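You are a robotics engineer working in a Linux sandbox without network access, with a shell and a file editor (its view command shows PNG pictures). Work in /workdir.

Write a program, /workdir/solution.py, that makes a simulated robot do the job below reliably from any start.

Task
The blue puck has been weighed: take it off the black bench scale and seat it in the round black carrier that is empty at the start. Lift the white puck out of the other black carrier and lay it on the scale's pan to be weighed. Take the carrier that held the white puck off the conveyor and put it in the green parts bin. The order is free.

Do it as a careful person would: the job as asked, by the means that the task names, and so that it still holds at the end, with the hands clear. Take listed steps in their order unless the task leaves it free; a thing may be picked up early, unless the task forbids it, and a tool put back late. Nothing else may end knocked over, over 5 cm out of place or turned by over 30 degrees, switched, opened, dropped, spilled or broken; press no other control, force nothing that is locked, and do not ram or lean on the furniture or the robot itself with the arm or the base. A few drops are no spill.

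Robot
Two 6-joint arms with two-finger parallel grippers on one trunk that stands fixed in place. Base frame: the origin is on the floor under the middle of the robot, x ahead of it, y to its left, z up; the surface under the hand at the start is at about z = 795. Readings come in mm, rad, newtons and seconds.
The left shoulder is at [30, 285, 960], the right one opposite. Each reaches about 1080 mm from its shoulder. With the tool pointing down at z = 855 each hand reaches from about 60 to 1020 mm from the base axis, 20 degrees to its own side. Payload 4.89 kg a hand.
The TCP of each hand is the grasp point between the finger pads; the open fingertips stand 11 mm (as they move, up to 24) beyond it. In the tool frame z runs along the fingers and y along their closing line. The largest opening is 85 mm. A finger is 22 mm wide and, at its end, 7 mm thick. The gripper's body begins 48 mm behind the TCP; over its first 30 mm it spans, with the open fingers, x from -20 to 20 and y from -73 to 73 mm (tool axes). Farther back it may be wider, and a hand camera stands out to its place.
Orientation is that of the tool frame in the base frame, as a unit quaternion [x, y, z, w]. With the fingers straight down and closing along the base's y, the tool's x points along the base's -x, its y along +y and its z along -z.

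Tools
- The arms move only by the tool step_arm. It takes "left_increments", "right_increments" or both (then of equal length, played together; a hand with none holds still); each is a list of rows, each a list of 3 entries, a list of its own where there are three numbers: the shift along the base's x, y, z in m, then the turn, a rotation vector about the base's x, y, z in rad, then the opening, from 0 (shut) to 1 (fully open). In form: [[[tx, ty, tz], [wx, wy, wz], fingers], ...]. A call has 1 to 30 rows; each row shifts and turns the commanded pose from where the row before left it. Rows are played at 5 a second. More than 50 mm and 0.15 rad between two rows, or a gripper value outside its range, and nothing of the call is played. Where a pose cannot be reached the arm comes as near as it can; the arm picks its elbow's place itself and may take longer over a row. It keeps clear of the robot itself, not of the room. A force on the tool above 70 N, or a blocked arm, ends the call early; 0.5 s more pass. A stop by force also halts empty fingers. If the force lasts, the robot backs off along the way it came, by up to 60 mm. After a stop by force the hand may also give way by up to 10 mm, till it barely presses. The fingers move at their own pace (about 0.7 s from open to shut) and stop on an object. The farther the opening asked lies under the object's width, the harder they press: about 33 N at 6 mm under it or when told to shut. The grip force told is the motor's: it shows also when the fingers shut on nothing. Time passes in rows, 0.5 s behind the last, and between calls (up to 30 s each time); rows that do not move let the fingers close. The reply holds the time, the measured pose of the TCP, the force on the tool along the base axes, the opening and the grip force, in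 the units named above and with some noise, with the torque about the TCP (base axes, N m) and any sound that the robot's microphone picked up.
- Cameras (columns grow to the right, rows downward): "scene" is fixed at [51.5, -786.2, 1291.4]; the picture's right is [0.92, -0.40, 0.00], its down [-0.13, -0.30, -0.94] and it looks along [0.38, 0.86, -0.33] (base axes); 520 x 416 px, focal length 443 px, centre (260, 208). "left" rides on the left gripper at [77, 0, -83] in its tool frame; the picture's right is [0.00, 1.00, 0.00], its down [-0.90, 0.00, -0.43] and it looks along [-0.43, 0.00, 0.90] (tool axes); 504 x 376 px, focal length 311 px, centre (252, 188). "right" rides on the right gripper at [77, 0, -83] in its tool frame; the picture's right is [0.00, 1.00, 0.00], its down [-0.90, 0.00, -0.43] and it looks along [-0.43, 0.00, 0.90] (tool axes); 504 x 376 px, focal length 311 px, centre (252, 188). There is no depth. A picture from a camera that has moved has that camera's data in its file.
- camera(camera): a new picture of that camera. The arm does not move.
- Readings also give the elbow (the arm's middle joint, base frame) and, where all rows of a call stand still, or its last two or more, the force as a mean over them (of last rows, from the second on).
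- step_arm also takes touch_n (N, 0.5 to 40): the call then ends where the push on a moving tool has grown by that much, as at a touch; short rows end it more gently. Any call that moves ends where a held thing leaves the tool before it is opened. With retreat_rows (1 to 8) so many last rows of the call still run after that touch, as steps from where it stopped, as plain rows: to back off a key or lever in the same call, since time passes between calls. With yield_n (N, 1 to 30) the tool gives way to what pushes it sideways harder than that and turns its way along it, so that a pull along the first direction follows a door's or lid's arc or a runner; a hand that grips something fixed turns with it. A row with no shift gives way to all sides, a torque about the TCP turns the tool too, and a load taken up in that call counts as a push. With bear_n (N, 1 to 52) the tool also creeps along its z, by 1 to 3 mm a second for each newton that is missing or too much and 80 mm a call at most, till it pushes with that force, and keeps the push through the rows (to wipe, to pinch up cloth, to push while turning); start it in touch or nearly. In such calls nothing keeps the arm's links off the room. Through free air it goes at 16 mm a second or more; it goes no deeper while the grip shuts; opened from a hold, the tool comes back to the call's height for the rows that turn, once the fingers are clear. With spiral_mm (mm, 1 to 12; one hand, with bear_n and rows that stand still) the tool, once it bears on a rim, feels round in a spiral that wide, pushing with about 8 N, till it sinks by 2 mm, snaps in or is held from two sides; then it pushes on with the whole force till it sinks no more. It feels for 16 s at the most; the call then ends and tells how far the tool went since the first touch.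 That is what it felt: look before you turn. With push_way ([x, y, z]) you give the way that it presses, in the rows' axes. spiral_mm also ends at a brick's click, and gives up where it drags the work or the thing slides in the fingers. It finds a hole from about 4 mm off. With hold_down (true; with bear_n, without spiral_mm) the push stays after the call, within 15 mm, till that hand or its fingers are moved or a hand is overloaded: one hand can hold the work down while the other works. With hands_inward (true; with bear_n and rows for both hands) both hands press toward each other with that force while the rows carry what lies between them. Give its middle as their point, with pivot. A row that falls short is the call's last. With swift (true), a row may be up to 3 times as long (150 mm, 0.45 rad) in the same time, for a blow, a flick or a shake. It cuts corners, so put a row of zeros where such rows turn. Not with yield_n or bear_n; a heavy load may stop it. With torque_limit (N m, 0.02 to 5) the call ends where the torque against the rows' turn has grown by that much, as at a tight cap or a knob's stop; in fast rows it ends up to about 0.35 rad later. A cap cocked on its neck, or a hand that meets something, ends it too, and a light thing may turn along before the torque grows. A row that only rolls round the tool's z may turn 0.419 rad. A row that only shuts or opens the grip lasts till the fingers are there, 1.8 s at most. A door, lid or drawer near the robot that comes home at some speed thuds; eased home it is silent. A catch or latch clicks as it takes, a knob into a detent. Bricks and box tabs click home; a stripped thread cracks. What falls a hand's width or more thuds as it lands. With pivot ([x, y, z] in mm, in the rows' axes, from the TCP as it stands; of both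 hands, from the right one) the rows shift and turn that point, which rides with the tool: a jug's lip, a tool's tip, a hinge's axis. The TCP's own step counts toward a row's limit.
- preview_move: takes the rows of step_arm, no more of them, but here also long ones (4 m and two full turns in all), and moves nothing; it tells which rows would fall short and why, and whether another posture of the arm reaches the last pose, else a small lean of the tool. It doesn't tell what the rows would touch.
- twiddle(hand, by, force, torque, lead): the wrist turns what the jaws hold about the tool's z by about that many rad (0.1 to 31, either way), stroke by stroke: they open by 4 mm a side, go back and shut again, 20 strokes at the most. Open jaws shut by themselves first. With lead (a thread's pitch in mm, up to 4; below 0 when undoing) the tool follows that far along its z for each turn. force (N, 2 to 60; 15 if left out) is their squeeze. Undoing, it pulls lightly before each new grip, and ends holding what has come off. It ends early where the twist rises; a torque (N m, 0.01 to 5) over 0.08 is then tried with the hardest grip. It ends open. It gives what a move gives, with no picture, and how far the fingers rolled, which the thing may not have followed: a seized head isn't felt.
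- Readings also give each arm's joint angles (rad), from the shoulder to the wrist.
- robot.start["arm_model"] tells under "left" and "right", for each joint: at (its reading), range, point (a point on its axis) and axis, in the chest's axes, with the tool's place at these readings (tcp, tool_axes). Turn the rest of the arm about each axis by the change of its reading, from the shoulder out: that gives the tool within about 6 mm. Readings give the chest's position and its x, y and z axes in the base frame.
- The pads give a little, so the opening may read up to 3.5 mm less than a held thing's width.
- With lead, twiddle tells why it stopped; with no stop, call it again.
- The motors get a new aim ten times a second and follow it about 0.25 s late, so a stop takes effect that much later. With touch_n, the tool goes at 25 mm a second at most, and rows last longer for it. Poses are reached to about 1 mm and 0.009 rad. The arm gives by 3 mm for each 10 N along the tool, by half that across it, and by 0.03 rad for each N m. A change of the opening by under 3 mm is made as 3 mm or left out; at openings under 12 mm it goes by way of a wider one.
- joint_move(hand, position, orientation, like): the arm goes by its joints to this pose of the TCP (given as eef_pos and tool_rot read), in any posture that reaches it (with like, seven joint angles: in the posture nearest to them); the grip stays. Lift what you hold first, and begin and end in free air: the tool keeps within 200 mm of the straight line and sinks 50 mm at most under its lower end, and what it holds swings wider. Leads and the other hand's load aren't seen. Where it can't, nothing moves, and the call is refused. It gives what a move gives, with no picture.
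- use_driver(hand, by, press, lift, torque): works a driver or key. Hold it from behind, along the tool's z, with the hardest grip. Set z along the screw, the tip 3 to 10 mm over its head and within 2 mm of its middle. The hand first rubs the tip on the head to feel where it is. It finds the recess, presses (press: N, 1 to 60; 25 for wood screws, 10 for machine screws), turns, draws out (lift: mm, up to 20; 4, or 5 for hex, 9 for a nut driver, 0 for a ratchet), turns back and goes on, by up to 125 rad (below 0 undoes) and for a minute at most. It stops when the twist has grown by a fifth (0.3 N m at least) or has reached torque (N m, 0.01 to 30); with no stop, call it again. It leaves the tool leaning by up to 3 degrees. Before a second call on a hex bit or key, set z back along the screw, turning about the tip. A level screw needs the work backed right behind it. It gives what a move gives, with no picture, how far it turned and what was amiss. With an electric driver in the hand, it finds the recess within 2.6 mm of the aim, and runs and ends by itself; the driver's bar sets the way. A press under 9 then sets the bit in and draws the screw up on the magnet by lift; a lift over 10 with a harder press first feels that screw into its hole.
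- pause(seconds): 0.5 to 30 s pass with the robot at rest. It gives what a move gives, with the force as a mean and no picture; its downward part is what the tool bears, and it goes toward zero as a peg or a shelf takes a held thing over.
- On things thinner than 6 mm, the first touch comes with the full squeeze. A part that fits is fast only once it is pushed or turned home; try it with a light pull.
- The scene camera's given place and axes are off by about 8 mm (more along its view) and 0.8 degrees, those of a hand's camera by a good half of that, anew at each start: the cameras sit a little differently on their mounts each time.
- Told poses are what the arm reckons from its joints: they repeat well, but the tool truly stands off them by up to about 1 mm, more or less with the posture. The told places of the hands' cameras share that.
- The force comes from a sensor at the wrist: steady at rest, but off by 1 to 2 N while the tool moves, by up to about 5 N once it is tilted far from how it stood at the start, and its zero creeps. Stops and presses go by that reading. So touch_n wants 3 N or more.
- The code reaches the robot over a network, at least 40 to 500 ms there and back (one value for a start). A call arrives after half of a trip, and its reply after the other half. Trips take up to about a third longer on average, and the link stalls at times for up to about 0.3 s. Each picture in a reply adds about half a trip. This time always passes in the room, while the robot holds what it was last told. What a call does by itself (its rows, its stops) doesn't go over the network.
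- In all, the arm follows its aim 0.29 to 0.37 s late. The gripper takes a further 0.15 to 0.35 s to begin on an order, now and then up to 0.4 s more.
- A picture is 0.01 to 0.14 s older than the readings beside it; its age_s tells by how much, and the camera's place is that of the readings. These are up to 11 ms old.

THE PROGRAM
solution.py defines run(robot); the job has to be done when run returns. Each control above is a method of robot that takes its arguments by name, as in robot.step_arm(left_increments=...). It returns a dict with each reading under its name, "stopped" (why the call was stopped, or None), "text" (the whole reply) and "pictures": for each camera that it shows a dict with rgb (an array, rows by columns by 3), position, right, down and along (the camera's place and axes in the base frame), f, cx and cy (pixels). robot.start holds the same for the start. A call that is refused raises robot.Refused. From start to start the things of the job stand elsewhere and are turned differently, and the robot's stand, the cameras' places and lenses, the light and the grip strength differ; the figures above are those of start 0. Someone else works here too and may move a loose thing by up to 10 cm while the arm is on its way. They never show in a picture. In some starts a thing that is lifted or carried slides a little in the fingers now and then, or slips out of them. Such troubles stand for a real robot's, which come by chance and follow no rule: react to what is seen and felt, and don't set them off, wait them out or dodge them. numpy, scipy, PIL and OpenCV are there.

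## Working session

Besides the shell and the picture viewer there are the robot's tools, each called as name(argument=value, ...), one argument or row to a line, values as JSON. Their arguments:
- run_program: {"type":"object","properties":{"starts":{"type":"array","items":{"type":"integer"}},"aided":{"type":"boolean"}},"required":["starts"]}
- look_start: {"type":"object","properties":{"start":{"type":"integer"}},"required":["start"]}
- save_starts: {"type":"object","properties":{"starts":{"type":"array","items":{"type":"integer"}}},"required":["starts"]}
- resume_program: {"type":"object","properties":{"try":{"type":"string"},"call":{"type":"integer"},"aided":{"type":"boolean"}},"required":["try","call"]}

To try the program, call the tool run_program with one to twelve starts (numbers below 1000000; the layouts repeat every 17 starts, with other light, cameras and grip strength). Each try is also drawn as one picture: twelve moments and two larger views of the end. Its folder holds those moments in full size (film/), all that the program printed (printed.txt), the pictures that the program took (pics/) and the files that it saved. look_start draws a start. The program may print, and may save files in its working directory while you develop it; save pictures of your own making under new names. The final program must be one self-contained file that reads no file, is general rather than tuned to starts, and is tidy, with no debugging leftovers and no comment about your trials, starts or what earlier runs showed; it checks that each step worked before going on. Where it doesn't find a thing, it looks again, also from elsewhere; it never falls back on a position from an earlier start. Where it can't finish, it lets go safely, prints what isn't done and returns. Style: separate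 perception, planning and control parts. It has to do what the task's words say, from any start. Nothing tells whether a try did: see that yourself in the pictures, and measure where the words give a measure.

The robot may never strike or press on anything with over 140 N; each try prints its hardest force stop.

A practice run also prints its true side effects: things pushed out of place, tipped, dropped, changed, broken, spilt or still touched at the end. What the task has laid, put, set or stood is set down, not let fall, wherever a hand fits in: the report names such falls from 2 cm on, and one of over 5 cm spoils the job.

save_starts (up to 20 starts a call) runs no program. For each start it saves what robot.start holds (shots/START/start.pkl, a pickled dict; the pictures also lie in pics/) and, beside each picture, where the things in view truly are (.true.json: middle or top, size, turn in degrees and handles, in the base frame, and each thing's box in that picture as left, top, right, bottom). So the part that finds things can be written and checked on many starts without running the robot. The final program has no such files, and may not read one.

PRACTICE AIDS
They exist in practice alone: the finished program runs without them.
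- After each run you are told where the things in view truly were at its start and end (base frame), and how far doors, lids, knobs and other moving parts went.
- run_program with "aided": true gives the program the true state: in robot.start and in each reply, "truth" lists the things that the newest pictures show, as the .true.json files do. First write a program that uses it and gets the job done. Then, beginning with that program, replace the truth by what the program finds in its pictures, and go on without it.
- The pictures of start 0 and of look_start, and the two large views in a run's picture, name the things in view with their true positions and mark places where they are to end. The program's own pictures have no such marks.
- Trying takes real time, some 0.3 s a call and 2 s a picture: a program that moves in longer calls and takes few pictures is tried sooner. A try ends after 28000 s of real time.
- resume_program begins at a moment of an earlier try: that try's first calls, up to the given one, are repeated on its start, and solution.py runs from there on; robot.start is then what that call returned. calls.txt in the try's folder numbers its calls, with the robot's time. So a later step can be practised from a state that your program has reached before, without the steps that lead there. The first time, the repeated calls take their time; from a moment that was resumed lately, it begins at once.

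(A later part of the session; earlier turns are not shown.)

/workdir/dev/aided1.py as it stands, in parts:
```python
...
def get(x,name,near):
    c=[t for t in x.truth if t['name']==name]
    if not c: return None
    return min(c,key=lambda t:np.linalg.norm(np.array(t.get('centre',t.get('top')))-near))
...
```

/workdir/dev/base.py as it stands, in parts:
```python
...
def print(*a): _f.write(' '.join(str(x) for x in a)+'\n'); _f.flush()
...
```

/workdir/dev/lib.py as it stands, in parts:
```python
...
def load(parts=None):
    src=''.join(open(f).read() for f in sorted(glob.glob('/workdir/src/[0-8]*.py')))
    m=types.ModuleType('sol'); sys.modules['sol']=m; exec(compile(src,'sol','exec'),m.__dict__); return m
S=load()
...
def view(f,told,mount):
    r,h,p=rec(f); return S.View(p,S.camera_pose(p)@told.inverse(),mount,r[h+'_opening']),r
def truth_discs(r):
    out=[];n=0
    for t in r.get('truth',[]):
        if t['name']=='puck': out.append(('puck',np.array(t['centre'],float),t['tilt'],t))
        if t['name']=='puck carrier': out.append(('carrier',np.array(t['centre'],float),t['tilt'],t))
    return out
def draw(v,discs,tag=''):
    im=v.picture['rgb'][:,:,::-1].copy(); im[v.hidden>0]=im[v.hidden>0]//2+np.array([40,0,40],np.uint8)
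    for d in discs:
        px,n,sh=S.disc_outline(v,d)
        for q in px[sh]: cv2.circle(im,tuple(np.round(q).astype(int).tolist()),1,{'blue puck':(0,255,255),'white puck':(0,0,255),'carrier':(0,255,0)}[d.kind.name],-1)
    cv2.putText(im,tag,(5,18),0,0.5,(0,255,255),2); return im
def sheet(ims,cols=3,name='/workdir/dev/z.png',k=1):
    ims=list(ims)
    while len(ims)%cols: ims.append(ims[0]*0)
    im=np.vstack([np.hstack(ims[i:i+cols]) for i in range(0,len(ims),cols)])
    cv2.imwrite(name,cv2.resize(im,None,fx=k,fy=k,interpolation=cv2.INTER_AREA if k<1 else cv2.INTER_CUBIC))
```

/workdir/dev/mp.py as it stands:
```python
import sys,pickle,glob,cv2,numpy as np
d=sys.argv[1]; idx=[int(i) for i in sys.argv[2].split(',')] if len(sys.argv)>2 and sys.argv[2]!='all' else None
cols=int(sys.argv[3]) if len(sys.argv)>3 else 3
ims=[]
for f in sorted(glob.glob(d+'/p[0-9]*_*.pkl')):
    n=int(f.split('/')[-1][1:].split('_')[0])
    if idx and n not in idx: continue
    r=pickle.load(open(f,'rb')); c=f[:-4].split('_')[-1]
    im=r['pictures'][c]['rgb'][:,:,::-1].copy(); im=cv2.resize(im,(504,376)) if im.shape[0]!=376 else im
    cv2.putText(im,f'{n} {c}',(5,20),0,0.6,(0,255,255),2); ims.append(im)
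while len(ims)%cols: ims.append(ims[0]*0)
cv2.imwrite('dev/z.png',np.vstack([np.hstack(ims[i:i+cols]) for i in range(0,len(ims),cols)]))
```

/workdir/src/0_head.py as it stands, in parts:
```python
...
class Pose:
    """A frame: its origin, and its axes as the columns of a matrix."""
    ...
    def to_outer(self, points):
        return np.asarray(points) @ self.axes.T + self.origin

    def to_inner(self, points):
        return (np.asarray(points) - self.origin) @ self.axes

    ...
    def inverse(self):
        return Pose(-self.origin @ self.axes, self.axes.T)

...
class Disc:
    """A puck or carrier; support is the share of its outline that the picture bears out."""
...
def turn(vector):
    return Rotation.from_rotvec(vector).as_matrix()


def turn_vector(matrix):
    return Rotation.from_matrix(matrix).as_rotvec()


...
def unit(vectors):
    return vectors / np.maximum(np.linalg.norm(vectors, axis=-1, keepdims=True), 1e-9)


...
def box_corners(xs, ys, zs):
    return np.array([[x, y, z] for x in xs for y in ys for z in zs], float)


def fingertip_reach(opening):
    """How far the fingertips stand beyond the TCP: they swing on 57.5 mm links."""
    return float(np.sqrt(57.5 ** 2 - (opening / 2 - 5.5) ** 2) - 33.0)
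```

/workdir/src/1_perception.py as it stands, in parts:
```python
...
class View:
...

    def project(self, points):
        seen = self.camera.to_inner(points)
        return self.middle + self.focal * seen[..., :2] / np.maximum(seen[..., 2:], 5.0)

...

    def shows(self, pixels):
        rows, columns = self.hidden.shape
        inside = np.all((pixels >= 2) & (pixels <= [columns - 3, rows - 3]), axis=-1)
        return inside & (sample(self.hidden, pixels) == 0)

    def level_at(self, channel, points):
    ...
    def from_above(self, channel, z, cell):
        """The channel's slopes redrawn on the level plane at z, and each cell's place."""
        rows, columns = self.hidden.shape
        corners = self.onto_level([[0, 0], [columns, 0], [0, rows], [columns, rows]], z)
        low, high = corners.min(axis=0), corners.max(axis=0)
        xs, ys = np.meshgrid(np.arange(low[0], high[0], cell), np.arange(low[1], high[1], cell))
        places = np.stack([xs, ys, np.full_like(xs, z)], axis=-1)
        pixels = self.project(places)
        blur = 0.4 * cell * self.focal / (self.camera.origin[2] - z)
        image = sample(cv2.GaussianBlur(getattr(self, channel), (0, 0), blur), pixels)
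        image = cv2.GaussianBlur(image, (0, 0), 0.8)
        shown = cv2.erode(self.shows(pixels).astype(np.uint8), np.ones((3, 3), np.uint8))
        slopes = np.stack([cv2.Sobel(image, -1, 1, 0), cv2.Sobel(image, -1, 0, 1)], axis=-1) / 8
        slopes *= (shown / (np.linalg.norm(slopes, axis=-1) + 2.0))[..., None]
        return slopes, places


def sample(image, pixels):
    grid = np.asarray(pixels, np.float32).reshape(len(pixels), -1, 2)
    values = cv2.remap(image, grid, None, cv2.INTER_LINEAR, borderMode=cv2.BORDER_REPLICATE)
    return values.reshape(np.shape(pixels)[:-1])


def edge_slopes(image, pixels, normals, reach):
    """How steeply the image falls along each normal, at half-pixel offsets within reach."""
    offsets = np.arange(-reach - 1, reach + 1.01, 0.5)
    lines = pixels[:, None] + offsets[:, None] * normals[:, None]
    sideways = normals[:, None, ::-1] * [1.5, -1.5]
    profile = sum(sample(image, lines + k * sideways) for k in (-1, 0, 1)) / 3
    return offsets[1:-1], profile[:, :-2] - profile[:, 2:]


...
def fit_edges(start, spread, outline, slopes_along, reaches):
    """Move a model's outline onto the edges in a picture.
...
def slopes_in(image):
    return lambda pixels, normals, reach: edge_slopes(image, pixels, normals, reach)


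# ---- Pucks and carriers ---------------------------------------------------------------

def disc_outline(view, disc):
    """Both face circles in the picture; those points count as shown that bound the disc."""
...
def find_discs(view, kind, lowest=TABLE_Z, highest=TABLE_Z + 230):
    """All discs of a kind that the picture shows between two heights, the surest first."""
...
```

```bash
cd /workdir && python3 - <<'EOF'
p='src/1_perception.py'
s=open(p).read()
new='''# ---- The camera's true place on the hand ----------------------------------------------

# Edges of an open finger pad, from the middle of its inner tip edge (tool axes, y outward):
# one end, the other end, and the way in which the picture gets darker.
PAD_EDGES = np.array([
    [(-10.9, 0, -33), (-10.9, 0, -6), (1, 0, 0)],
    [(-6, 0, -0.3), (6, 0, -0.3), (0, 0, -1)],
    [(11, 1.45, -35), (11, 1.45, -6), (0, -1, 0)],
    [(11, 6.6, -35), (11, 6.6, -18), (0, 1, 0)],
    [(11, 2.5, -37.8), (11, 6, -37.8), (0, 0, -1)],
    [(11, 0.5, -3.7), (11, 5, -3.7), (0, 0, -1)],
    [(8, 0, -37.7), (-8, 0, -37.7), (0, 0, -1)],
    [(7, 2.5, -37.8), (7, 6, -37.8), (-1, 0, 0)]])


def calibrate_mount(view, brightness):
    """The camera's place on the tool at which the open finger pads match their picture."""
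    told = view.tool.inverse() @ view.camera
    points = np.linspace(PAD_EDGES[:, 0], PAD_EDGES[:, 1], 10, axis=1)
    points = points + [0, view.opening / 2, fingertip_reach(view.opening)]
    points, darker = (np.concatenate([part, part * [1, -1, 1]]) for part in (points, PAD_EDGES[:, 2:]))

    def mount_at(values):
        return Pose(told.origin + values[:3], turn(values[3:]) @ told.axes)

    def outline(values):
        pixels, beside = (view.project(part, mount_at(values)) for part in (points, points + darker))
        across = unit(pixels[:, -1:] - pixels[:, :1])[..., ::-1] * [1, -1]
        normals = across * np.sign(np.sum(across * (beside - pixels), axis=-1, keepdims=True))
        return pixels.reshape(-1, 2), normals.reshape(-1, 2), view.frames(pixels).ravel()

    slopes = soft_slopes(brightness, blur=2.0)
    shifts = box_corners(*[np.arange(-18, 18.1, 1.5)] * 3)
    pixels = view.project(points.reshape(-1, 3)[::2] - shifts[:, None], told)
    normals = outline(np.zeros(6))[1][::2]
    scores = -sum(sample(slopes[..., k], pixels) * view.frames(pixels) @ normals[:, k] for k in (0, 1))
    values, support = fit_edges([*shifts[np.argmax(scores)], 0, 0, 0], [5] * 3 + [0.002] * 3,
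                                outline, slopes_in(brightness), (5.0, 4.0, 3.0, 2.0, 2.0))
    return mount_at(values), support


# ---- Pucks and carriers ---'''
s=s.replace('# ---- Pucks and carriers ---',new)
s=s.replace('''    def project(self, points):
        seen = self.camera.to_inner(points)
''','''    def project(self, points, camera=None):
        seen = (camera or self.camera).to_inner(points)
''')
s=s.replace('''    def shows(self, pixels):
        rows, columns = self.hidden.shape
        inside = np.all((pixels >= 2) & (pixels <= [columns - 3, rows - 3]), axis=-1)
        return inside & (sample(self.hidden, pixels) == 0)
''','''    def frames(self, pixels):
        rows, columns = self.hidden.shape
        return np.all((pixels >= 2) & (pixels <= [columns - 3, rows - 3]), axis=-1)

    def shows(self, pixels):
        return self.frames(pixels) & (sample(self.hidden, pixels) == 0)
''')
s=s.replace('''        image = cv2.GaussianBlur(image, (0, 0), 0.8)
        shown = cv2.erode(self.shows(pixels).astype(np.uint8), np.ones((3, 3), np.uint8))
        slopes = np.stack([cv2.Sobel(image, -1, 1, 0), cv2.Sobel(image, -1, 0, 1)], axis=-1) / 8
        slopes *= (shown / (np.linalg.norm(slopes, axis=-1) + 2.0))[..., None]
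        return slopes, places
''','''        shown = cv2.erode(self.shows(pixels).astype(np.uint8), np.ones((3, 3), np.uint8))
        return soft_slopes(image, blur=0.8) * shown[..., None], places
''')
s=s.replace('''def edge_slopes(image''','''def soft_slopes(image, blur):
    """The image's gradient, with all clear edges brought to about the same strength."""
    image = cv2.GaussianBlur(image, (0, 0), blur)
    slopes = np.stack([cv2.Sobel(image, -1, 1, 0), cv2.Sobel(image, -1, 0, 1)], axis=-1) / 8
    return slopes / (np.linalg.norm(slopes, axis=-1, keepdims=True) + 2.0)


def edge_slopes(image''')
open(p,'w').write(s)
EOF
cd dev && cat > cal.py <<'EOF'
from lib import *
import time
M=pickle.load(open('mounts.pkl','rb')); out={}; E=[]
for (run,h),a in M.items():
    told=S.Pose(a[0],a[1]); m=S.Pose(a[2],a[3])
    vs=[view(f,told,told)[0] for f in sorted(glob.glob(f'/workdir/runs/{run}/p*_{h}.pkl'))[:3]]
    t=time.time()
    c,sup=S.calibrate_mount(vs[0],np.mean([v.brightness for v in vs[:2]],0)); t=time.time()-t
    c1,sup1=S.calibrate_mount(vs[2],vs[2].brightness)
    out[run,h]=(told.origin,told.axes,c.origin,c.axes)
    e=[(c.to_outer(m.to_inner(p))-p) for p in ([0,0,10],[0,0,50],[-40,0,150])]
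    E.append(np.concatenate(e))
    print(run,h,round(sup,2),round(sup1,2),(c.origin-m.origin).round(1),np.degrees(S.turn_vector(c.axes@m.axes.T)).round(2),np.degrees(S.turn_vector(told.axes@m.axes.T)).round(2),e[0].round(1),e[1].round(1),e[2].round(1),(c1.to_outer(m.to_inner([0,0,50]))-[0,0,50]).round(1),round(t,2))
print(np.mean(E,0).round(2),np.std(E,0).round(2))
pickle.dump(out,open('calmounts.pkl','wb'))
EOF
python3 cal.py
```

```text
004_start0 left 0.97 0.97 [-0.5  0.8  0.7] [ 0.29 -0.11 -0.11] [ 0.41 -0.14 -0.21] [-0.7  0.4  0.6] [-0.7  0.2  0.6] [-0.9 -0.2  0.5] [-0.7  0.3  0.6] 0.38
004_start0 right 1.0 0.98 [ 0.3 -0.5  1. ] [-0.13 -0.52  0.01] [-0.18 -0.57  0.03] [-0.6 -0.3  0.2] [-1.  -0.2  0.2] [-1.9  0.  -0.1] [-1.  -0.2  0.2] 0.27
004_start1 left 0.98 0.96 [-0.5  0.1 -0. ] [ 0.15 -0.03  0.18] [ 0.27 -0.07  0.08] [-0.5 -0.4 -0.1] [-0.5 -0.5 -0.1] [-0.6 -0.9 -0.1] [-0.5 -0.5 -0.1] 0.3
004_start1 right 0.99 0.97 [-0.9  0.5 -0.2] [0.17 0.13 0.18] [0.25 0.13 0.15] [-0.6 -0.1 -0. ] [-0.5 -0.2 -0. ] [-0.3 -0.6  0. ] [-0.5 -0.2 -0.1] 0.26
004_start2 left 1.0 0.92 [-0.  -0.4 -0.6] [-0.16 -0.03  0.05] [-0.26 -0.02  0.13] [-0.1 -0.2 -0.6] [-0.1 -0.1 -0.6] [-0.2  0.2 -0.7] [-0.1 -0.1 -0.7] 0.25
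004_start2 right 0.99 0.97 [ 0.3 -0.9  0.2] [-0.24 -0.03 -0.18] [-0.2  -0.09 -0.26] [ 0.2 -0.2  0.2] [ 0.2 -0.   0.2] [0.2 0.5 0.1] [ 0.2 -0.1  0.2] 0.26
005_start10 left 1.0 0.99 [ 0.4 -0.4  0.1] [-0.11 -0.12 -0.04] [-0.15 -0.15 -0.01] [ 0.2 -0.1 -0. ] [ 0.1 -0.1 -0. ] [-0.1  0.2 -0.1] [ 0.1 -0.  -0. ] 0.34
005_start10 right 1.0 0.98 [-0.2  0.7 -0.3] [0.28 0.12 0.22] [0.53 0.11 0.08] [ 0.   0.  -0.1] [ 0.1 -0.2 -0.1] [ 0.3 -0.8 -0.1] [ 0.1 -0.2 -0.1] 0.27
005_start3 left 1.0 0.97 [ 0.2 -0.9 -0.1] [-0.2  -0.13 -0.26] [-0.28 -0.18 -0.22] [-0.  -0.2 -0.2] [-0.1 -0.  -0.2] [-0.3  0.5 -0.3] [-0.1 -0.  -0.2] 0.26
005_start3 right 1.0 0.99 [0.9 0.2 1.1] [ 0.06 -0.47  0.15] [ 0.1  -0.55  0.13] [ 0.1 -0.1  0.4] [-0.2 -0.2  0.4] [-1.  -0.4  0.1] [-0.2 -0.2  0.4] 0.25
005_start4 left 1.0 0.99 [-0.8 -0.3 -1. ] [-0.17  0.49  0.02] [-0.41  0.52  0.25] [-0.  -0.  -0.4] [ 0.3  0.1 -0.4] [ 1.2  0.4 -0.1] [ 0.3  0.1 -0.3] 0.28
005_start4 right 1.0 0.97 [0.2 0.7 0.5] [ 0.2  -0.03  0.14] [ 0.08 -0.03  0.29] [0.1 0.2 0.5] [0.1 0.  0.5] [ 0.1 -0.4  0.4] [0.2 0.  0.5] 0.25
005_start5 left 0.99 0.97 [-0.2 -1.   0.2] [-0.12 -0.06 -0.29] [-0.11 -0.06 -0.34] [-0.3 -0.4  0.1] [-0.3 -0.3  0.1] [-0.4  0.1  0.1] [-0.2 -0.4  0.2] 0.24
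005_start5 right 0.99 0.97 [0.1 1.2 0.2] [0.49 0.05 0.41] [0.63 0.03 0.35] [ 0.1 -0.2  0.3] [ 0.2 -0.6  0.3] [ 0.3 -1.7  0.3] [ 0.2 -0.6  0.3] 0.25
005_start6 left 0.99 0.98 [-0.7 -0.6 -0.7] [-0.2  -0.   -0.17] [-0.18 -0.04 -0.2 ] [-0.7 -0.1 -0.7] [-0.7  0.  -0.7] [-0.7  0.5 -0.7] [-0.7  0.  -0.7] 0.25
005_start6 right 1.0 0.97 [0.3 0.2 0.5] [-0.01 -0.31  0.05] [-0.05 -0.38  0.1 ] [-0.2  0.2  0.1] [-0.4  0.2  0.1] [-1.   0.2 -0.1] [-0.4  0.1  0. ] 0.25
005_start7 left 0.99 0.99 [-0.3  0.3 -0. ] [0.06 0.   0.2 ] [ 0.24 -0.    0.05] [-0.3 -0.  -0. ] [-0.3 -0.1 -0. ] [-0.3 -0.3 -0. ] [-0.3 -0.1 -0. ] 0.25
005_start7 right 0.98 0.96 [ 0.8 -0.5  0.9] [-0.26 -0.12 -0.33] [-0.33 -0.17 -0.33] [0.6 0.4 0.8] [0.5 0.6 0.8] [0.3 1.3 0.7] [0.5 0.5 0.8] 0.25
005_start8 left 0.98 0.97 [0.5 0.4 0.3] [ 0.1  -0.41  0.24] [ 0.22 -0.46  0.15] [-0.2 -0.2 -0.3] [-0.4 -0.2 -0.3] [-1.1 -0.6 -0.5] [-0.4 -0.2 -0.3] 0.26
005_start8 right 1.0 0.97 [ 0.3  0.  -0.4] [ 0.02  0.18 -0.11] [-0.11  0.19 -0.01] [ 0.6  0.1 -0.2] [ 0.7  0.1 -0.2] [ 1.   0.1 -0.1] [ 0.7  0.1 -0.2] 0.28
005_start9 left 0.99 0.93 [-0.2 -1.5 -0.4] [-0.44  0.25 -0.25] [-0.4   0.27 -0.34] [ 0.3 -0.4 -0. ] [ 0.5 -0.1 -0. ] [0.9 0.8 0.1] [ 0.5 -0.1 -0. ] 0.25
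005_start9 right 0.99 0.97 [-0.1 -0.2  0.6] [0.03 0.12 0.  ] [ 0.06  0.1  -0.01] [ 0.1 -0.2  0.7] [ 0.2 -0.2  0.7] [ 0.4 -0.3  0.8] [ 0.2 -0.3  0.7] 0.24
[-0.08 -0.09  0.05 -0.11 -0.08  0.05 -0.19 -0.07  0.01] [0.38 0.23 0.39 0.44 0.24 0.39 0.74 0.64 0.38]
```

```bash
cd /workdir/dev && cat > det.py <<'EOF'
from lib import *
import time
from multiprocessing import Pool
cv2.setNumThreads(1)
M=pickle.load(open('calmounts.pkl','rb'))
def one(a):
    run,h,f=a; a=M[run,h]; told=S.Pose(a[0],a[1]); m=S.Pose(a[2],a[3])
    v,r=view(f,told,m)
    if r[h+'_gripper_force']>5 and r[h+'_opening']<80: return None
    T=truth_discs(r); t=time.time()
    D=[d for k in (S.BLUE_PUCK,S.WHITE_PUCK,S.CARRIER) for d in S.find_discs(v,k)]; t=time.time()-t
    msgs=[];errs=[];used=set()
    for nm,c,tilt,tt in T:
        c=c.copy(); c[2]=np.mean(tt['foot_top_z'])
        k=S.CARRIER if nm=='carrier' else S.BLUE_PUCK
        vis=S.disc_outline(v,S.Disc(k,c,S.UP))[2].sum()/72
        ds=[i for i,d in enumerate(D) if (d.kind is S.CARRIER)==(nm=='carrier') and np.linalg.norm(d.centre-c)<25]
        used|=set(ds)
        if ds: errs.append((np.linalg.norm(c-v.camera.origin),*(D[ds[0]].centre-c),D[ds[0]].support))
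        elif vis>0.6: msgs.append(f'miss {nm} {c.round()} vis {vis:.2f}')
        if len(ds)>1: msgs.append('double')
    for i,d in enumerate(D):
        if i not in used: msgs.append(f'FALSE {d.kind.name} {d.centre.round()} {d.support:.2f} tilt {d.tilt:.2f}')
    return f,msgs,errs,t,draw(v,D,f[14:-4]) if msgs else None
jobs=[(run,h,f) for (run,h) in M for f in sorted(glob.glob(f'/workdir/runs/{run}/p*_{h}.pkl'))]
R=[r for r in Pool(2).map(one,jobs) if r]
ims=[]
for f,msgs,errs,t,im in R:
    if msgs: print(len(ims),f[14:-4],msgs); ims.append(im)
E=np.array([e for r in R for e in r[2]]); print(len(R),len(E),'time',np.mean([r[3] for r in R]))
for lo,hi in ((0,170),(170,260),(260,400),(400,900)):
    e=E[(E[:,0]>lo)&(E[:,0]<hi)]; print(lo,hi,len(e),e[:,1:].mean(0).round(2),e[:,1:].std(0).round(2),abs(e[:,1:]).max(0).round(1))
pickle.dump(ims,open('ims.pkl','wb'))
EOF
time python3 det.py 2>&1 | cut -c1-230
```

```text
0 004_start0/p00_left ['miss puck [796. 114. 962.] vis 0.85', 'miss carrier [796. 114. 952.] vis 0.74', 'FALSE white puck [823. 102. 943.] 0.97 tilt 0.03', 'FALSE white puck [867.  84. 916.] 0.94 tilt 0.09', 'FALSE carrier [817. 4
1 004_start0/p09_left ['FALSE carrier [1463.   73.  866.] 0.67 tilt 0.02', 'FALSE carrier [944. 462. 960.] 0.61 tilt 0.01']
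2 004_start0/p01_right ['FALSE blue puck [1010. -407.  793.] 0.61 tilt 0.41', 'FALSE white puck [ 966. -375.  787.] 0.69 tilt 0.23', 'FALSE carrier [ 631. -242. 1018.] 0.62 tilt 0.12']
3 004_start0/p03_right ['FALSE white puck [402. -94. 815.] 0.67 tilt 0.00']
4 004_start1/p00_left ['miss carrier [846. 214. 952.] vis 0.86', 'FALSE white puck [709. 321. 916.] 0.68 tilt 0.01', 'FALSE white puck [821. 151. 911.] 0.64 tilt 0.28', 'FALSE white puck [640. -39. 862.] 0.62 tilt 0.01']
5 004_start1/p09_left ['FALSE carrier [ 853. -195.  849.] 0.61 tilt 0.02']
6 004_start1/p03_right ['FALSE white puck [458.   9. 809.] 0.63 tilt 0.00']
7 004_start2/p00_left ['FALSE white puck [725. 228. 898.] 0.64 tilt 0.00', 'FALSE carrier [801. 435. 870.] 0.68 tilt 0.29', 'FALSE carrier [590. -96. 786.] 0.61 tilt 0.28']
8 004_start2/p09_left ['FALSE white puck [788. 230. 791.] 0.64 tilt 0.39', 'FALSE carrier [1059.  235.  992.] 0.64 tilt 0.12']
9 004_start2/p24_left ['FALSE white puck [856. 194. 848.] 0.71 tilt 0.00', 'FALSE white puck [724. 227. 887.] 0.61 tilt 0.17']
10 004_start2/p01_right ['FALSE blue puck [1086. -421.  800.] 0.86 tilt 0.01', 'FALSE white puck [559.  35. 866.] 0.88 tilt 0.17', 'FALSE white puck [ 991. -357.  794.] 0.71 tilt 0.03', 'FALSE white puck [ 634. -193.  873.] 0.64 t
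11 005_start10/p00_left ['FALSE blue puck [486. -46. 937.] 0.88 tilt 0.31', 'FALSE white puck [1057.   22.  808.] 0.70 tilt 0.34', 'FALSE white puck [719. 231. 886.] 0.62 tilt 0.00', 'FALSE carrier [796. 435. 875.] 0.69 tilt 0.32'
12 005_start10/p09_left ['FALSE white puck [833.  38. 864.] 0.67 tilt 0.19']
13 005_start10/p10_left ['FALSE carrier [1296.  249.  820.] 0.67 tilt 0.02']
14 005_start10/p11_left ['FALSE white puck [1027.   94.  888.] 0.61 tilt 0.29']
15 005_start10/p16_left ['FALSE white puck [480. 346. 925.] 0.65 tilt 0.23']
16 005_start10/p24_left ['miss carrier [366. 302. 806.] vis 1.00']
17 005_start10/p01_right ['FALSE blue puck [1084. -402.  799.] 0.83 tilt 0.27', 'FALSE carrier [ 590. -200.  791.] 0.64 tilt 0.30']
18 005_start3/p00_left ['miss carrier [846. 164. 952.] vis 0.93', 'FALSE white puck [715. 278. 914.] 0.65 tilt 0.00', 'FALSE carrier [859. 137. 815.] 0.68 tilt 0.26']
19 005_start3/p09_left ['FALSE white puck [832. 100. 873.] 0.68 tilt 0.28', 'FALSE carrier [1022.  248. 1026.] 0.62 tilt 0.02']
20 005_start3/p10_left ['FALSE carrier [1267.  294.  838.] 0.72 tilt 0.17', 'FALSE carrier [1191.   72.  825.] 0.62 tilt 0.01']
21 005_start3/p15_left ['FALSE white puck [623. -64. 900.] 0.76 tilt 0.85']
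22 005_start3/p17_left ['FALSE white puck [938. 109. 824.] 0.61 tilt 0.01']
23 005_start3/p01_right ['FALSE white puck [1000. -317.  795.] 0.67 tilt 0.15', 'FALSE white puck [ 810. -353.  938.] 0.64 tilt 0.24', 'FALSE carrier [ 957. -155.  815.] 0.65 tilt 0.21']
24 005_start3/p03_right ['FALSE white puck [454. -42. 809.] 0.62 tilt 0.01']
25 005_start4/p00_left ['miss carrier [846. 214. 952.] vis 0.82', 'FALSE white puck [718. 324. 890.] 0.67 tilt 0.37']
26 005_start4/p10_left ['FALSE carrier [1187.  121.  823.] 0.65 tilt 0.02', 'FALSE carrier [1144.  323.  918.] 0.62 tilt 0.09']
27 005_start4/p01_right ['FALSE blue puck [1087. -308.  800.] 0.91 tilt 0.00', 'FALSE white puck [ 991. -259.  795.] 0.61 tilt 0.02']
28 005_start5/p00_left ['FALSE white puck [663. -46. 891.] 0.65 tilt 0.31', 'FALSE white puck [855. 265. 812.] 0.61 tilt 0.02', 'FALSE carrier [931. 135. 814.] 0.64 tilt 0.20']
29 005_start5/p09_left ['FALSE white puck [966. 159. 887.] 0.65 tilt 0.35', 'FALSE white puck [809. 281. 874.] 0.62 tilt 0.28']
30 005_start5/p10_left ['FALSE carrier [1320.  294.  835.] 0.76 tilt 0.17']
31 005_start5/p01_right ['FALSE white puck [ 909. -367.  898.] 0.74 tilt 0.01', 'FALSE carrier [ 691. -297.  795.] 1.00 tilt 0.01']
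32 005_start6/p00_left ['FALSE white puck [700. -94. 841.] 0.65 tilt 0.01']
33 005_start6/p09_left ['FALSE white puck [811. 282. 871.] 0.71 tilt 0.35', 'FALSE carrier [1090.  261.  999.] 0.76 tilt 0.09']
34 005_start6/p10_left ['FALSE carrier [1374.  303.  804.] 0.68 tilt 0.02']
35 005_start6/p15_left ['FALSE blue puck [ 586. -231.  867.] 0.83 tilt 0.11']
36 005_start6/p01_right ['FALSE carrier [ 613. -273.  795.] 1.00 tilt 0.01']
37 005_start7/p00_left ['miss carrier [846. 214. 952.] vis 1.00', 'FALSE white puck [850. 141. 887.] 0.71 tilt 0.21', 'FALSE white puck [723. 322. 902.] 0.65 tilt 0.00', 'FALSE carrier [881. 158. 796.] 0.67 tilt 0.01', 'FALSE carr
38 005_start7/p09_left ['FALSE blue puck [1019. -350.  793.] 0.75 tilt 0.32', 'FALSE white puck [816. 152. 900.] 0.67 tilt 0.30']
39 005_start7/p03_right ['FALSE white puck [461.   9. 812.] 0.89 tilt 0.28']
40 005_start8/p00_left ['miss carrier [846. 164. 952.] vis 0.71', 'FALSE white puck [721. 275. 897.] 0.69 tilt 0.33', 'FALSE carrier [ 799.  171. 1000.] 0.78 tilt 0.16']
41 005_start8/p09_left ['FALSE white puck [777. 290. 833.] 0.72 tilt 0.45', 'FALSE white puck [1065.  141.  828.] 0.68 tilt 0.43']
42 005_start8/p10_left ['FALSE carrier [1138.  270.  924.] 0.61 tilt 0.05']
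43 005_start8/p11_left ['FALSE carrier [1280.  226.  794.] 0.64 tilt 0.15']
44 005_start8/p16_left ['FALSE white puck [921. 341. 782.] 0.69 tilt 0.02', 'FALSE white puck [633. -71. 877.] 0.62 tilt 0.25']
45 005_start8/p18_left ['FALSE white puck [956. 107. 822.] 0.63 tilt 0.19']
46 005_start8/p24_left ['FALSE carrier [943.  72. 790.] 0.62 tilt 0.12']
47 005_start8/p01_right ['FALSE white puck [1009. -308.  787.] 0.74 tilt 0.23', 'FALSE carrier [ 576. -272.  797.] 1.00 tilt 0.01']
48 005_start8/p03_right ['FALSE white puck [462. -43. 813.] 0.76 tilt 0.00']
49 005_start9/p00_left ['miss carrier [846. 114. 952.] vis 0.75', 'FALSE blue puck [464. -12. 977.] 0.76 tilt 0.37', 'FALSE white puck [900.  96. 918.] 0.72 tilt 0.04', 'FALSE white puck [725. 232. 872.] 0.61 tilt 0.00']
50 005_start9/p10_left ['FALSE carrier [1195.   17.  813.] 0.64 tilt 0.11']
51 005_start9/p24_left ['miss carrier [396. 280. 806.] vis 1.00']
52 005_start9/p01_right ['FALSE carrier [ 523. -399.  798.] 1.00 tilt 0.01']
157 228 time 2.4522190838103084
0 170 45 [ 0.35 -0.04 -0.2   0.91] [0.56 0.32 0.62 0.11] [2.5 1.  1.5 1. ]
170 260 78 [ 0.21  0.02 -0.05  0.97] [0.71 0.5  0.55 0.05] [2.  1.4 1.4 1. ]
260 400 37 [0.38 0.05 0.18 0.98] [1.56 0.87 2.13 0.05] [6.2 2.4 6.3 1. ]
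400 900 68 [-0.3   0.4   0.79  0.97] [3.78 3.49 4.8  0.06] [18.  15.1 16.2  1. ]
real	3m16.207s
user	6m22.226s
sys	0m1.531s
```

```bash
cd /workdir/dev && cat > show.py <<'EOF'
from lib import *
ims=pickle.load(open('ims.pkl','rb')); sheet([ims[int(i)] for i in sys.argv[1].split(',')],int(sys.argv[2]) if len(sys.argv)>2 else 3)
EOF
python3 show.py 0,10,11,31,37,39,16,21,35
```

```text
(no output)
```

View /workdir/dev/z.png

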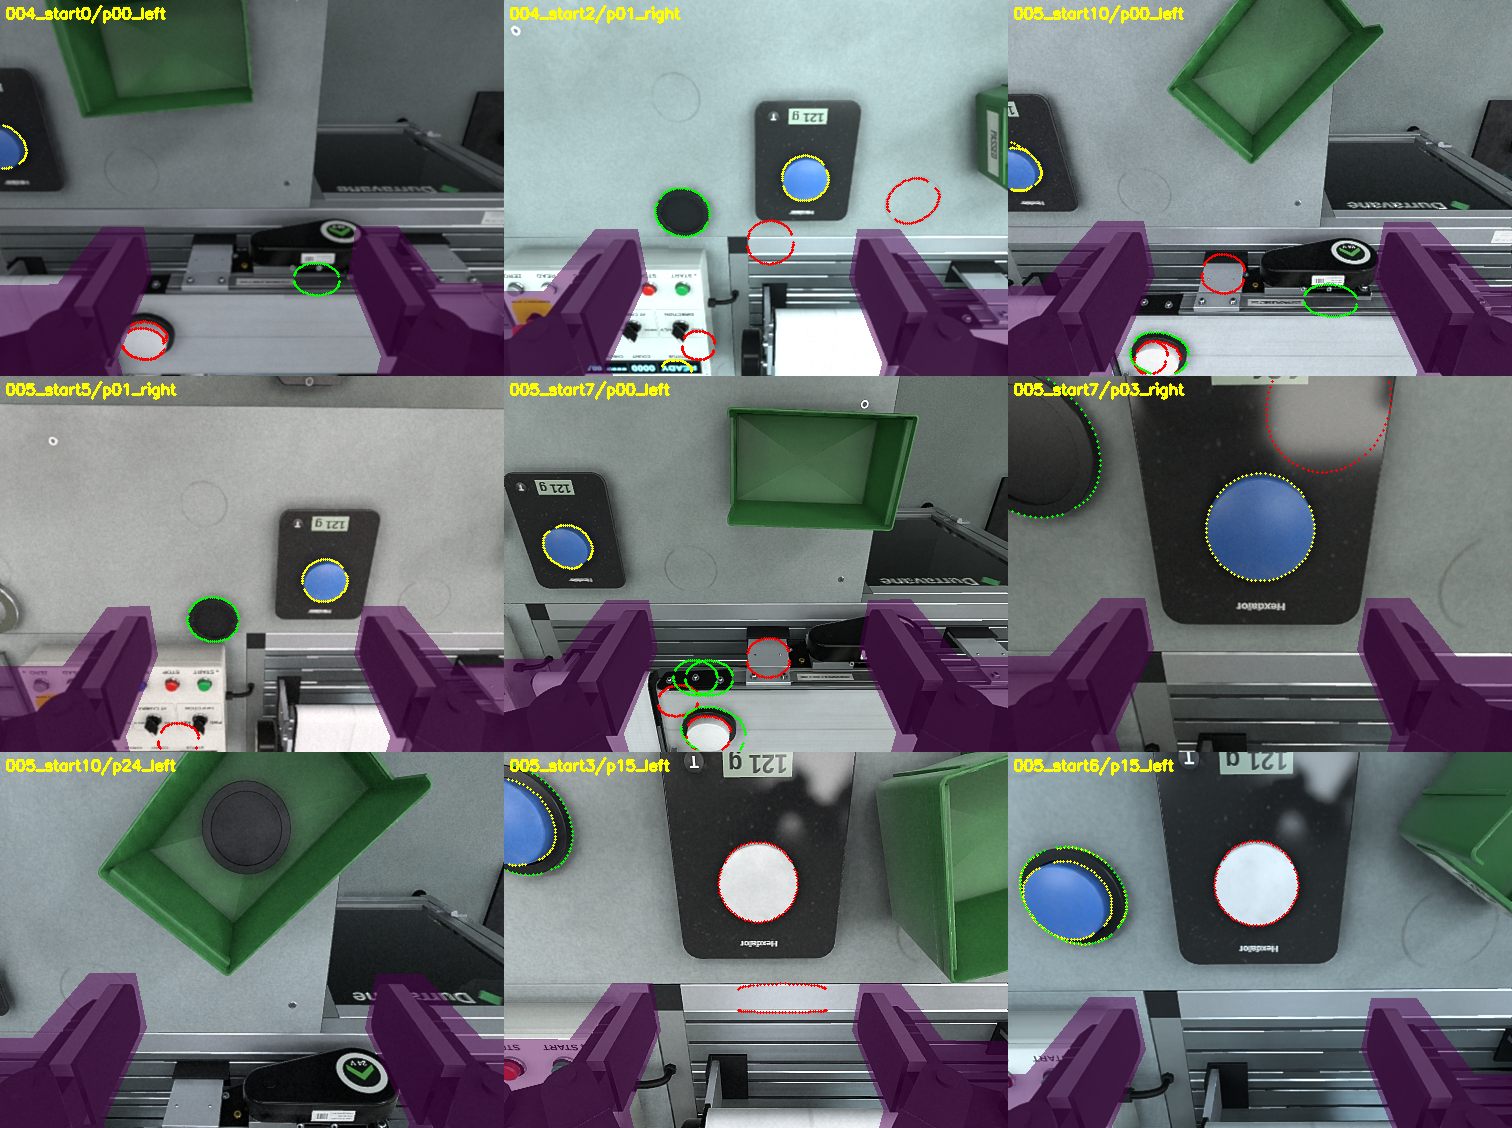

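```bash
cd /workdir && python3 - <<'EOF'
import pickle,numpy as np
s=pickle.load(open('shots/0/start.pkl','rb'))
print(s.keys())
for h in ('left','right'):
    m=s['arm_model'][h]
    for k,v in m.items():
        if isinstance(v,list) and isinstance(v[0],dict):
            for j in v: print(h,j)
        else: print(h,k,v)
print(s['text'][:1500])
EOF
python3 dev/mp.py runs/005_start4 9,13,17,19,20,22 3
```

```text
dict_keys(['stopped', 'text', 'time', 'left_eef_pos', 'left_tool_rot', 'left_wrist_force', 'left_ft_torque', 'left_opening', 'left_gripper_force', 'left_joint angles', 'left_elbow', 'right_eef_pos', 'right_tool_rot', 'right_wrist_force', 'right_ft_torque', 'right_opening', 'right_gripper_force', 'right_joint angles', 'right_elbow', 'chest position', 'chest axes', 'pictures', 'arm_model'])
left at [0.21799, -0.16266, 0.0, 1.46625, 1.30219, 1.5701, 0.21817]
left range [[-2.96706, 2.96706], [-1.65806, 1.95477], [0.0, 0.0], [0.03491, 2.86234], [-1.15192, 4.76475], [-2.96706, 2.96706], [-3.05433, 3.05433]]
left point [[60.0, 420.0, 0.0], [30.2, 285.3, 0.0], [30.2, 285.3, 0.0], [-8.7, 428.0, 419.4], [360.4, 346.3, 522.9], [333.0, 222.3, 522.9], [430.4, 200.6, 422.7]]
left axis [[0.0, 0.0, -1.0], [0.2163, 0.9763, 0.0], [0.0, 0.0, 0.0], [0.2163, 0.9763, 0.0], [-0.2163, -0.9763, 0.0], [0.9763, -0.2163, -0.0015], [0.0016, 0.0004, 1.0]]
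left slides [False, False, False, False, False, False, False]
left tcp [430.2, 200.6, 280.7]
left tool_axes [[-1.0, -0.0002, 0.0016], [-0.0002, 1.0, -0.0004], [-0.0016, -0.0004, -1.0]]
right at [-0.09913, 0.03107, 0.0, 1.45665, 1.48772, 1.57062, -0.09826]
right range [[-2.96706, 2.96706], [-1.65806, 1.95477], [0.0, 0.0], [0.03491, 2.86234], [-1.15192, 4.76475], [-2.96706, 2.96706], [-3.05433, 3.05433]]
right point [[60.0, -420.0, 0.0], [73.7, -282.7, 0.0], [73.7, -282.7, 0.0], [73.8, -414.3, 424.8], [462.6, -453.0, 457.3], [475.1, -326.7, 457.3], [574.7, -336.5, 357.3]]
right axis [[0.0, 0.0, 1.0], [0.099, 0.9951, 0.0], [0.0, 0.0, 0.0], [0.099, 0.9951, 0.0], [-0.099, -0.9951, 0.0], [-0.9951, 0.099, -0.0001], [0.0001, 0.0001, -1.0]]
right slides [False, False, False, False, False, False, False]
right tcp [574.7, -336.5, 215.3]
right tool_axes [[-1.0, 0.001, -0.0001], [0.001, 1.0, 0.0001], [0.0001, 0.0001, -1.0]]
time: 0.0
left_eef_pos: [430.2, 200.4, 1240.5]
left_tool_rot: [0.0, 1.0, 0.0, -0.001]
left_wrist_force: [0.0, 0.0, 0.0]
left_ft_torque: [0.0, 0.0, 0.0]
left_opening: 85.1
left_gripper_force: 0.0
left_joint angles: [0.218, -0.162, 0.0, 1.466, 1.302, 1.571, 0.218]
left_elbow: [-9.0, 427.9, 1379.2]
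right_eef_pos: [574.5, -336.6, 1175.3]
right_tool_rot: [0.001, 1.0, 0.0, 0.0]
right_wrist_force: [0.0, 0.0, 0.0]
right_ft_torque: [0.0, 0.0, 0.0]
right_opening: 85.1
right_gripper_force: 0.1
right_joint angles: [-0.099, 0.031, 0.0, 1.457, 1.487, 1.571, -0.098]
right_elbow: [73.9, -413.9, 1385.1]
chest position: [0.3, 0.1, 960.0]
chest axes: [[1.0, -0.0002, 0.0], [0.0002, 1.0, 0.0], [0.0, 0.0, 1.0]]
```

View /workdir/dev/z.png

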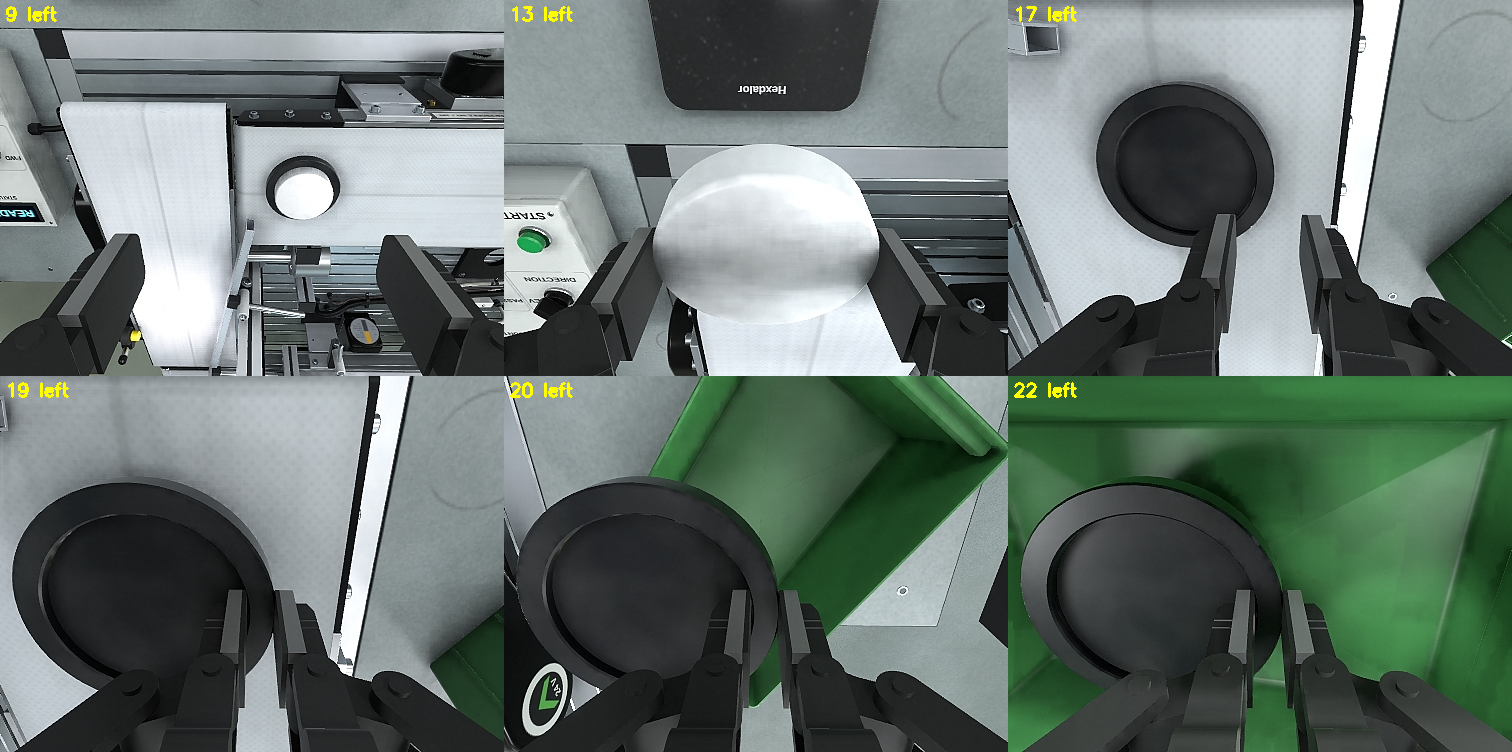

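```bash
cd /workdir/dev && cat > ov.py <<'EOF'
from lib import *
M=pickle.load(open('calmounts.pkl','rb'))
ims=[]
for run,h,n in [('005_start10','left',0),('005_start7','left',0),('005_start6','left',16),('005_start3','left',15),('005_start8','left',0),('005_start4','right',3)]:
    a=M[run,h]; told=S.Pose(a[0],a[1]); m=S.Pose(a[2],a[3])
    v,r=view(f'/workdir/runs/{run}/p{n:02d}_{h}.pkl',told,m)
    im=v.picture['rgb'][:,:,::-1].copy()
    for t in r['truth']:
        if t['name'] in('parts bin','bench scale'):
            if len(ims)<1: print(t)
            sz=np.array(t['size'])/2; P=S.Pose(np.array(t['centre'],float),S.turn(S.UP*np.radians(t['yaw'])))
            C=S.box_corners((-sz[0],sz[0]),(-sz[1],sz[1]),(-sz[2],sz[2])); Q=v.project(P.to_outer(C))
            for i in range(8):
                for j in range(i):
                    if bin(i^j).count('1')==1: cv2.line(im,tuple(Q[i].round().astype(int).tolist()),tuple(Q[j].round().astype(int).tolist()),(0,0,255),1)
    ims.append(im)
sheet(ims,3,k=1.25)
import json
for s in range(17):
    T={}
    for f in glob.glob(f'/workdir/shots/{s}/**/*.true.json',recursive=True)+glob.glob(f'/workdir/pics/*{s}*.true.json')[:0]:
        j=json.load(open(f)); j=j if isinstance(j,list) else j.get('things',j)
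        for t in j: T[t['name']]=t
    print(s,[(k,T[k].get('centre'),T[k].get('yaw')) for k in ('bench scale','parts bin') if k in T])
EOF
python3 ov.py
```

```text
{'name': 'bench scale', 'centre': [520.0, -135.0, 804.0], 'size': [170.0, 220.0, 18.0], 'yaw': -90.0, 'tilt': 0, 'foot_top_z': [795.0, 813.0]}
{'name': 'parts bin', 'centre': [356.0, 312.0, 857.0], 'size': [150.0, 235.0, 125.0], 'yaw': -134.0, 'tilt': 0, 'foot_top_z': [795.0, 920.0], 'handles': [[273.0, 391.0, 860.0]]}
0 [('bench scale', [470.0, -135.0, 804.0], -90.0), ('parts bin', [332.0, 181.0, 857.0], -175.0)]
1 [('parts bin', [486.0, 321.0, 857.0], -37.0)]
2 [('bench scale', [520.0, -135.0, 804.0], -90.0), ('parts bin', [435.0, 261.0, 857.0], 18.0)]
3 [('bench scale', [520.0, -85.0, 804.0], -90.0), ('parts bin', [488.0, 154.0, 857.0], -163.0)]
4 [('parts bin', [465.0, 367.0, 857.0], 145.0)]
5 [('bench scale', [570.0, -85.0, 804.0], -90.0), ('parts bin', [485.0, 375.0, 857.0], -174.0)]
6 [('bench scale', [570.0, -85.0, 804.0], -90.0), ('parts bin', [487.0, 167.0, 857.0], 57.0)]
7 [('bench scale', [520.0, -35.0, 804.0], -90.0), ('parts bin', [395.0, 380.0, 857.0], -2.0)]
8 [('parts bin', [470.0, 171.0, 857.0], 16.0)]
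9 [('parts bin', [384.0, 289.0, 857.0], -122.0)]
10 [('bench scale', [520.0, -135.0, 804.0], -90.0), ('parts bin', [356.0, 312.0, 857.0], -134.0)]
11 [('parts bin', [411.0, 295.0, 857.0], 46.0)]
12 [('parts bin', [428.0, 137.0, 857.0], -125.0)]
13 [('bench scale', [570.0, -35.0, 804.0], -90.0), ('parts bin', [500.0, 422.0, 857.0], -72.0)]
14 [('bench scale', [570.0, -85.0, 804.0], -90.0), ('parts bin', [537.0, 370.0, 857.0], 21.0)]
15 [('bench scale', [570.0, -135.0, 804.0], -90.0), ('parts bin', [414.0, 150.0, 857.0], 107.0)]
16 [('bench scale', [470.0, -135.0, 804.0], -90.0), ('parts bin', [304.0, 110.0, 857.0], -143.0)]
```

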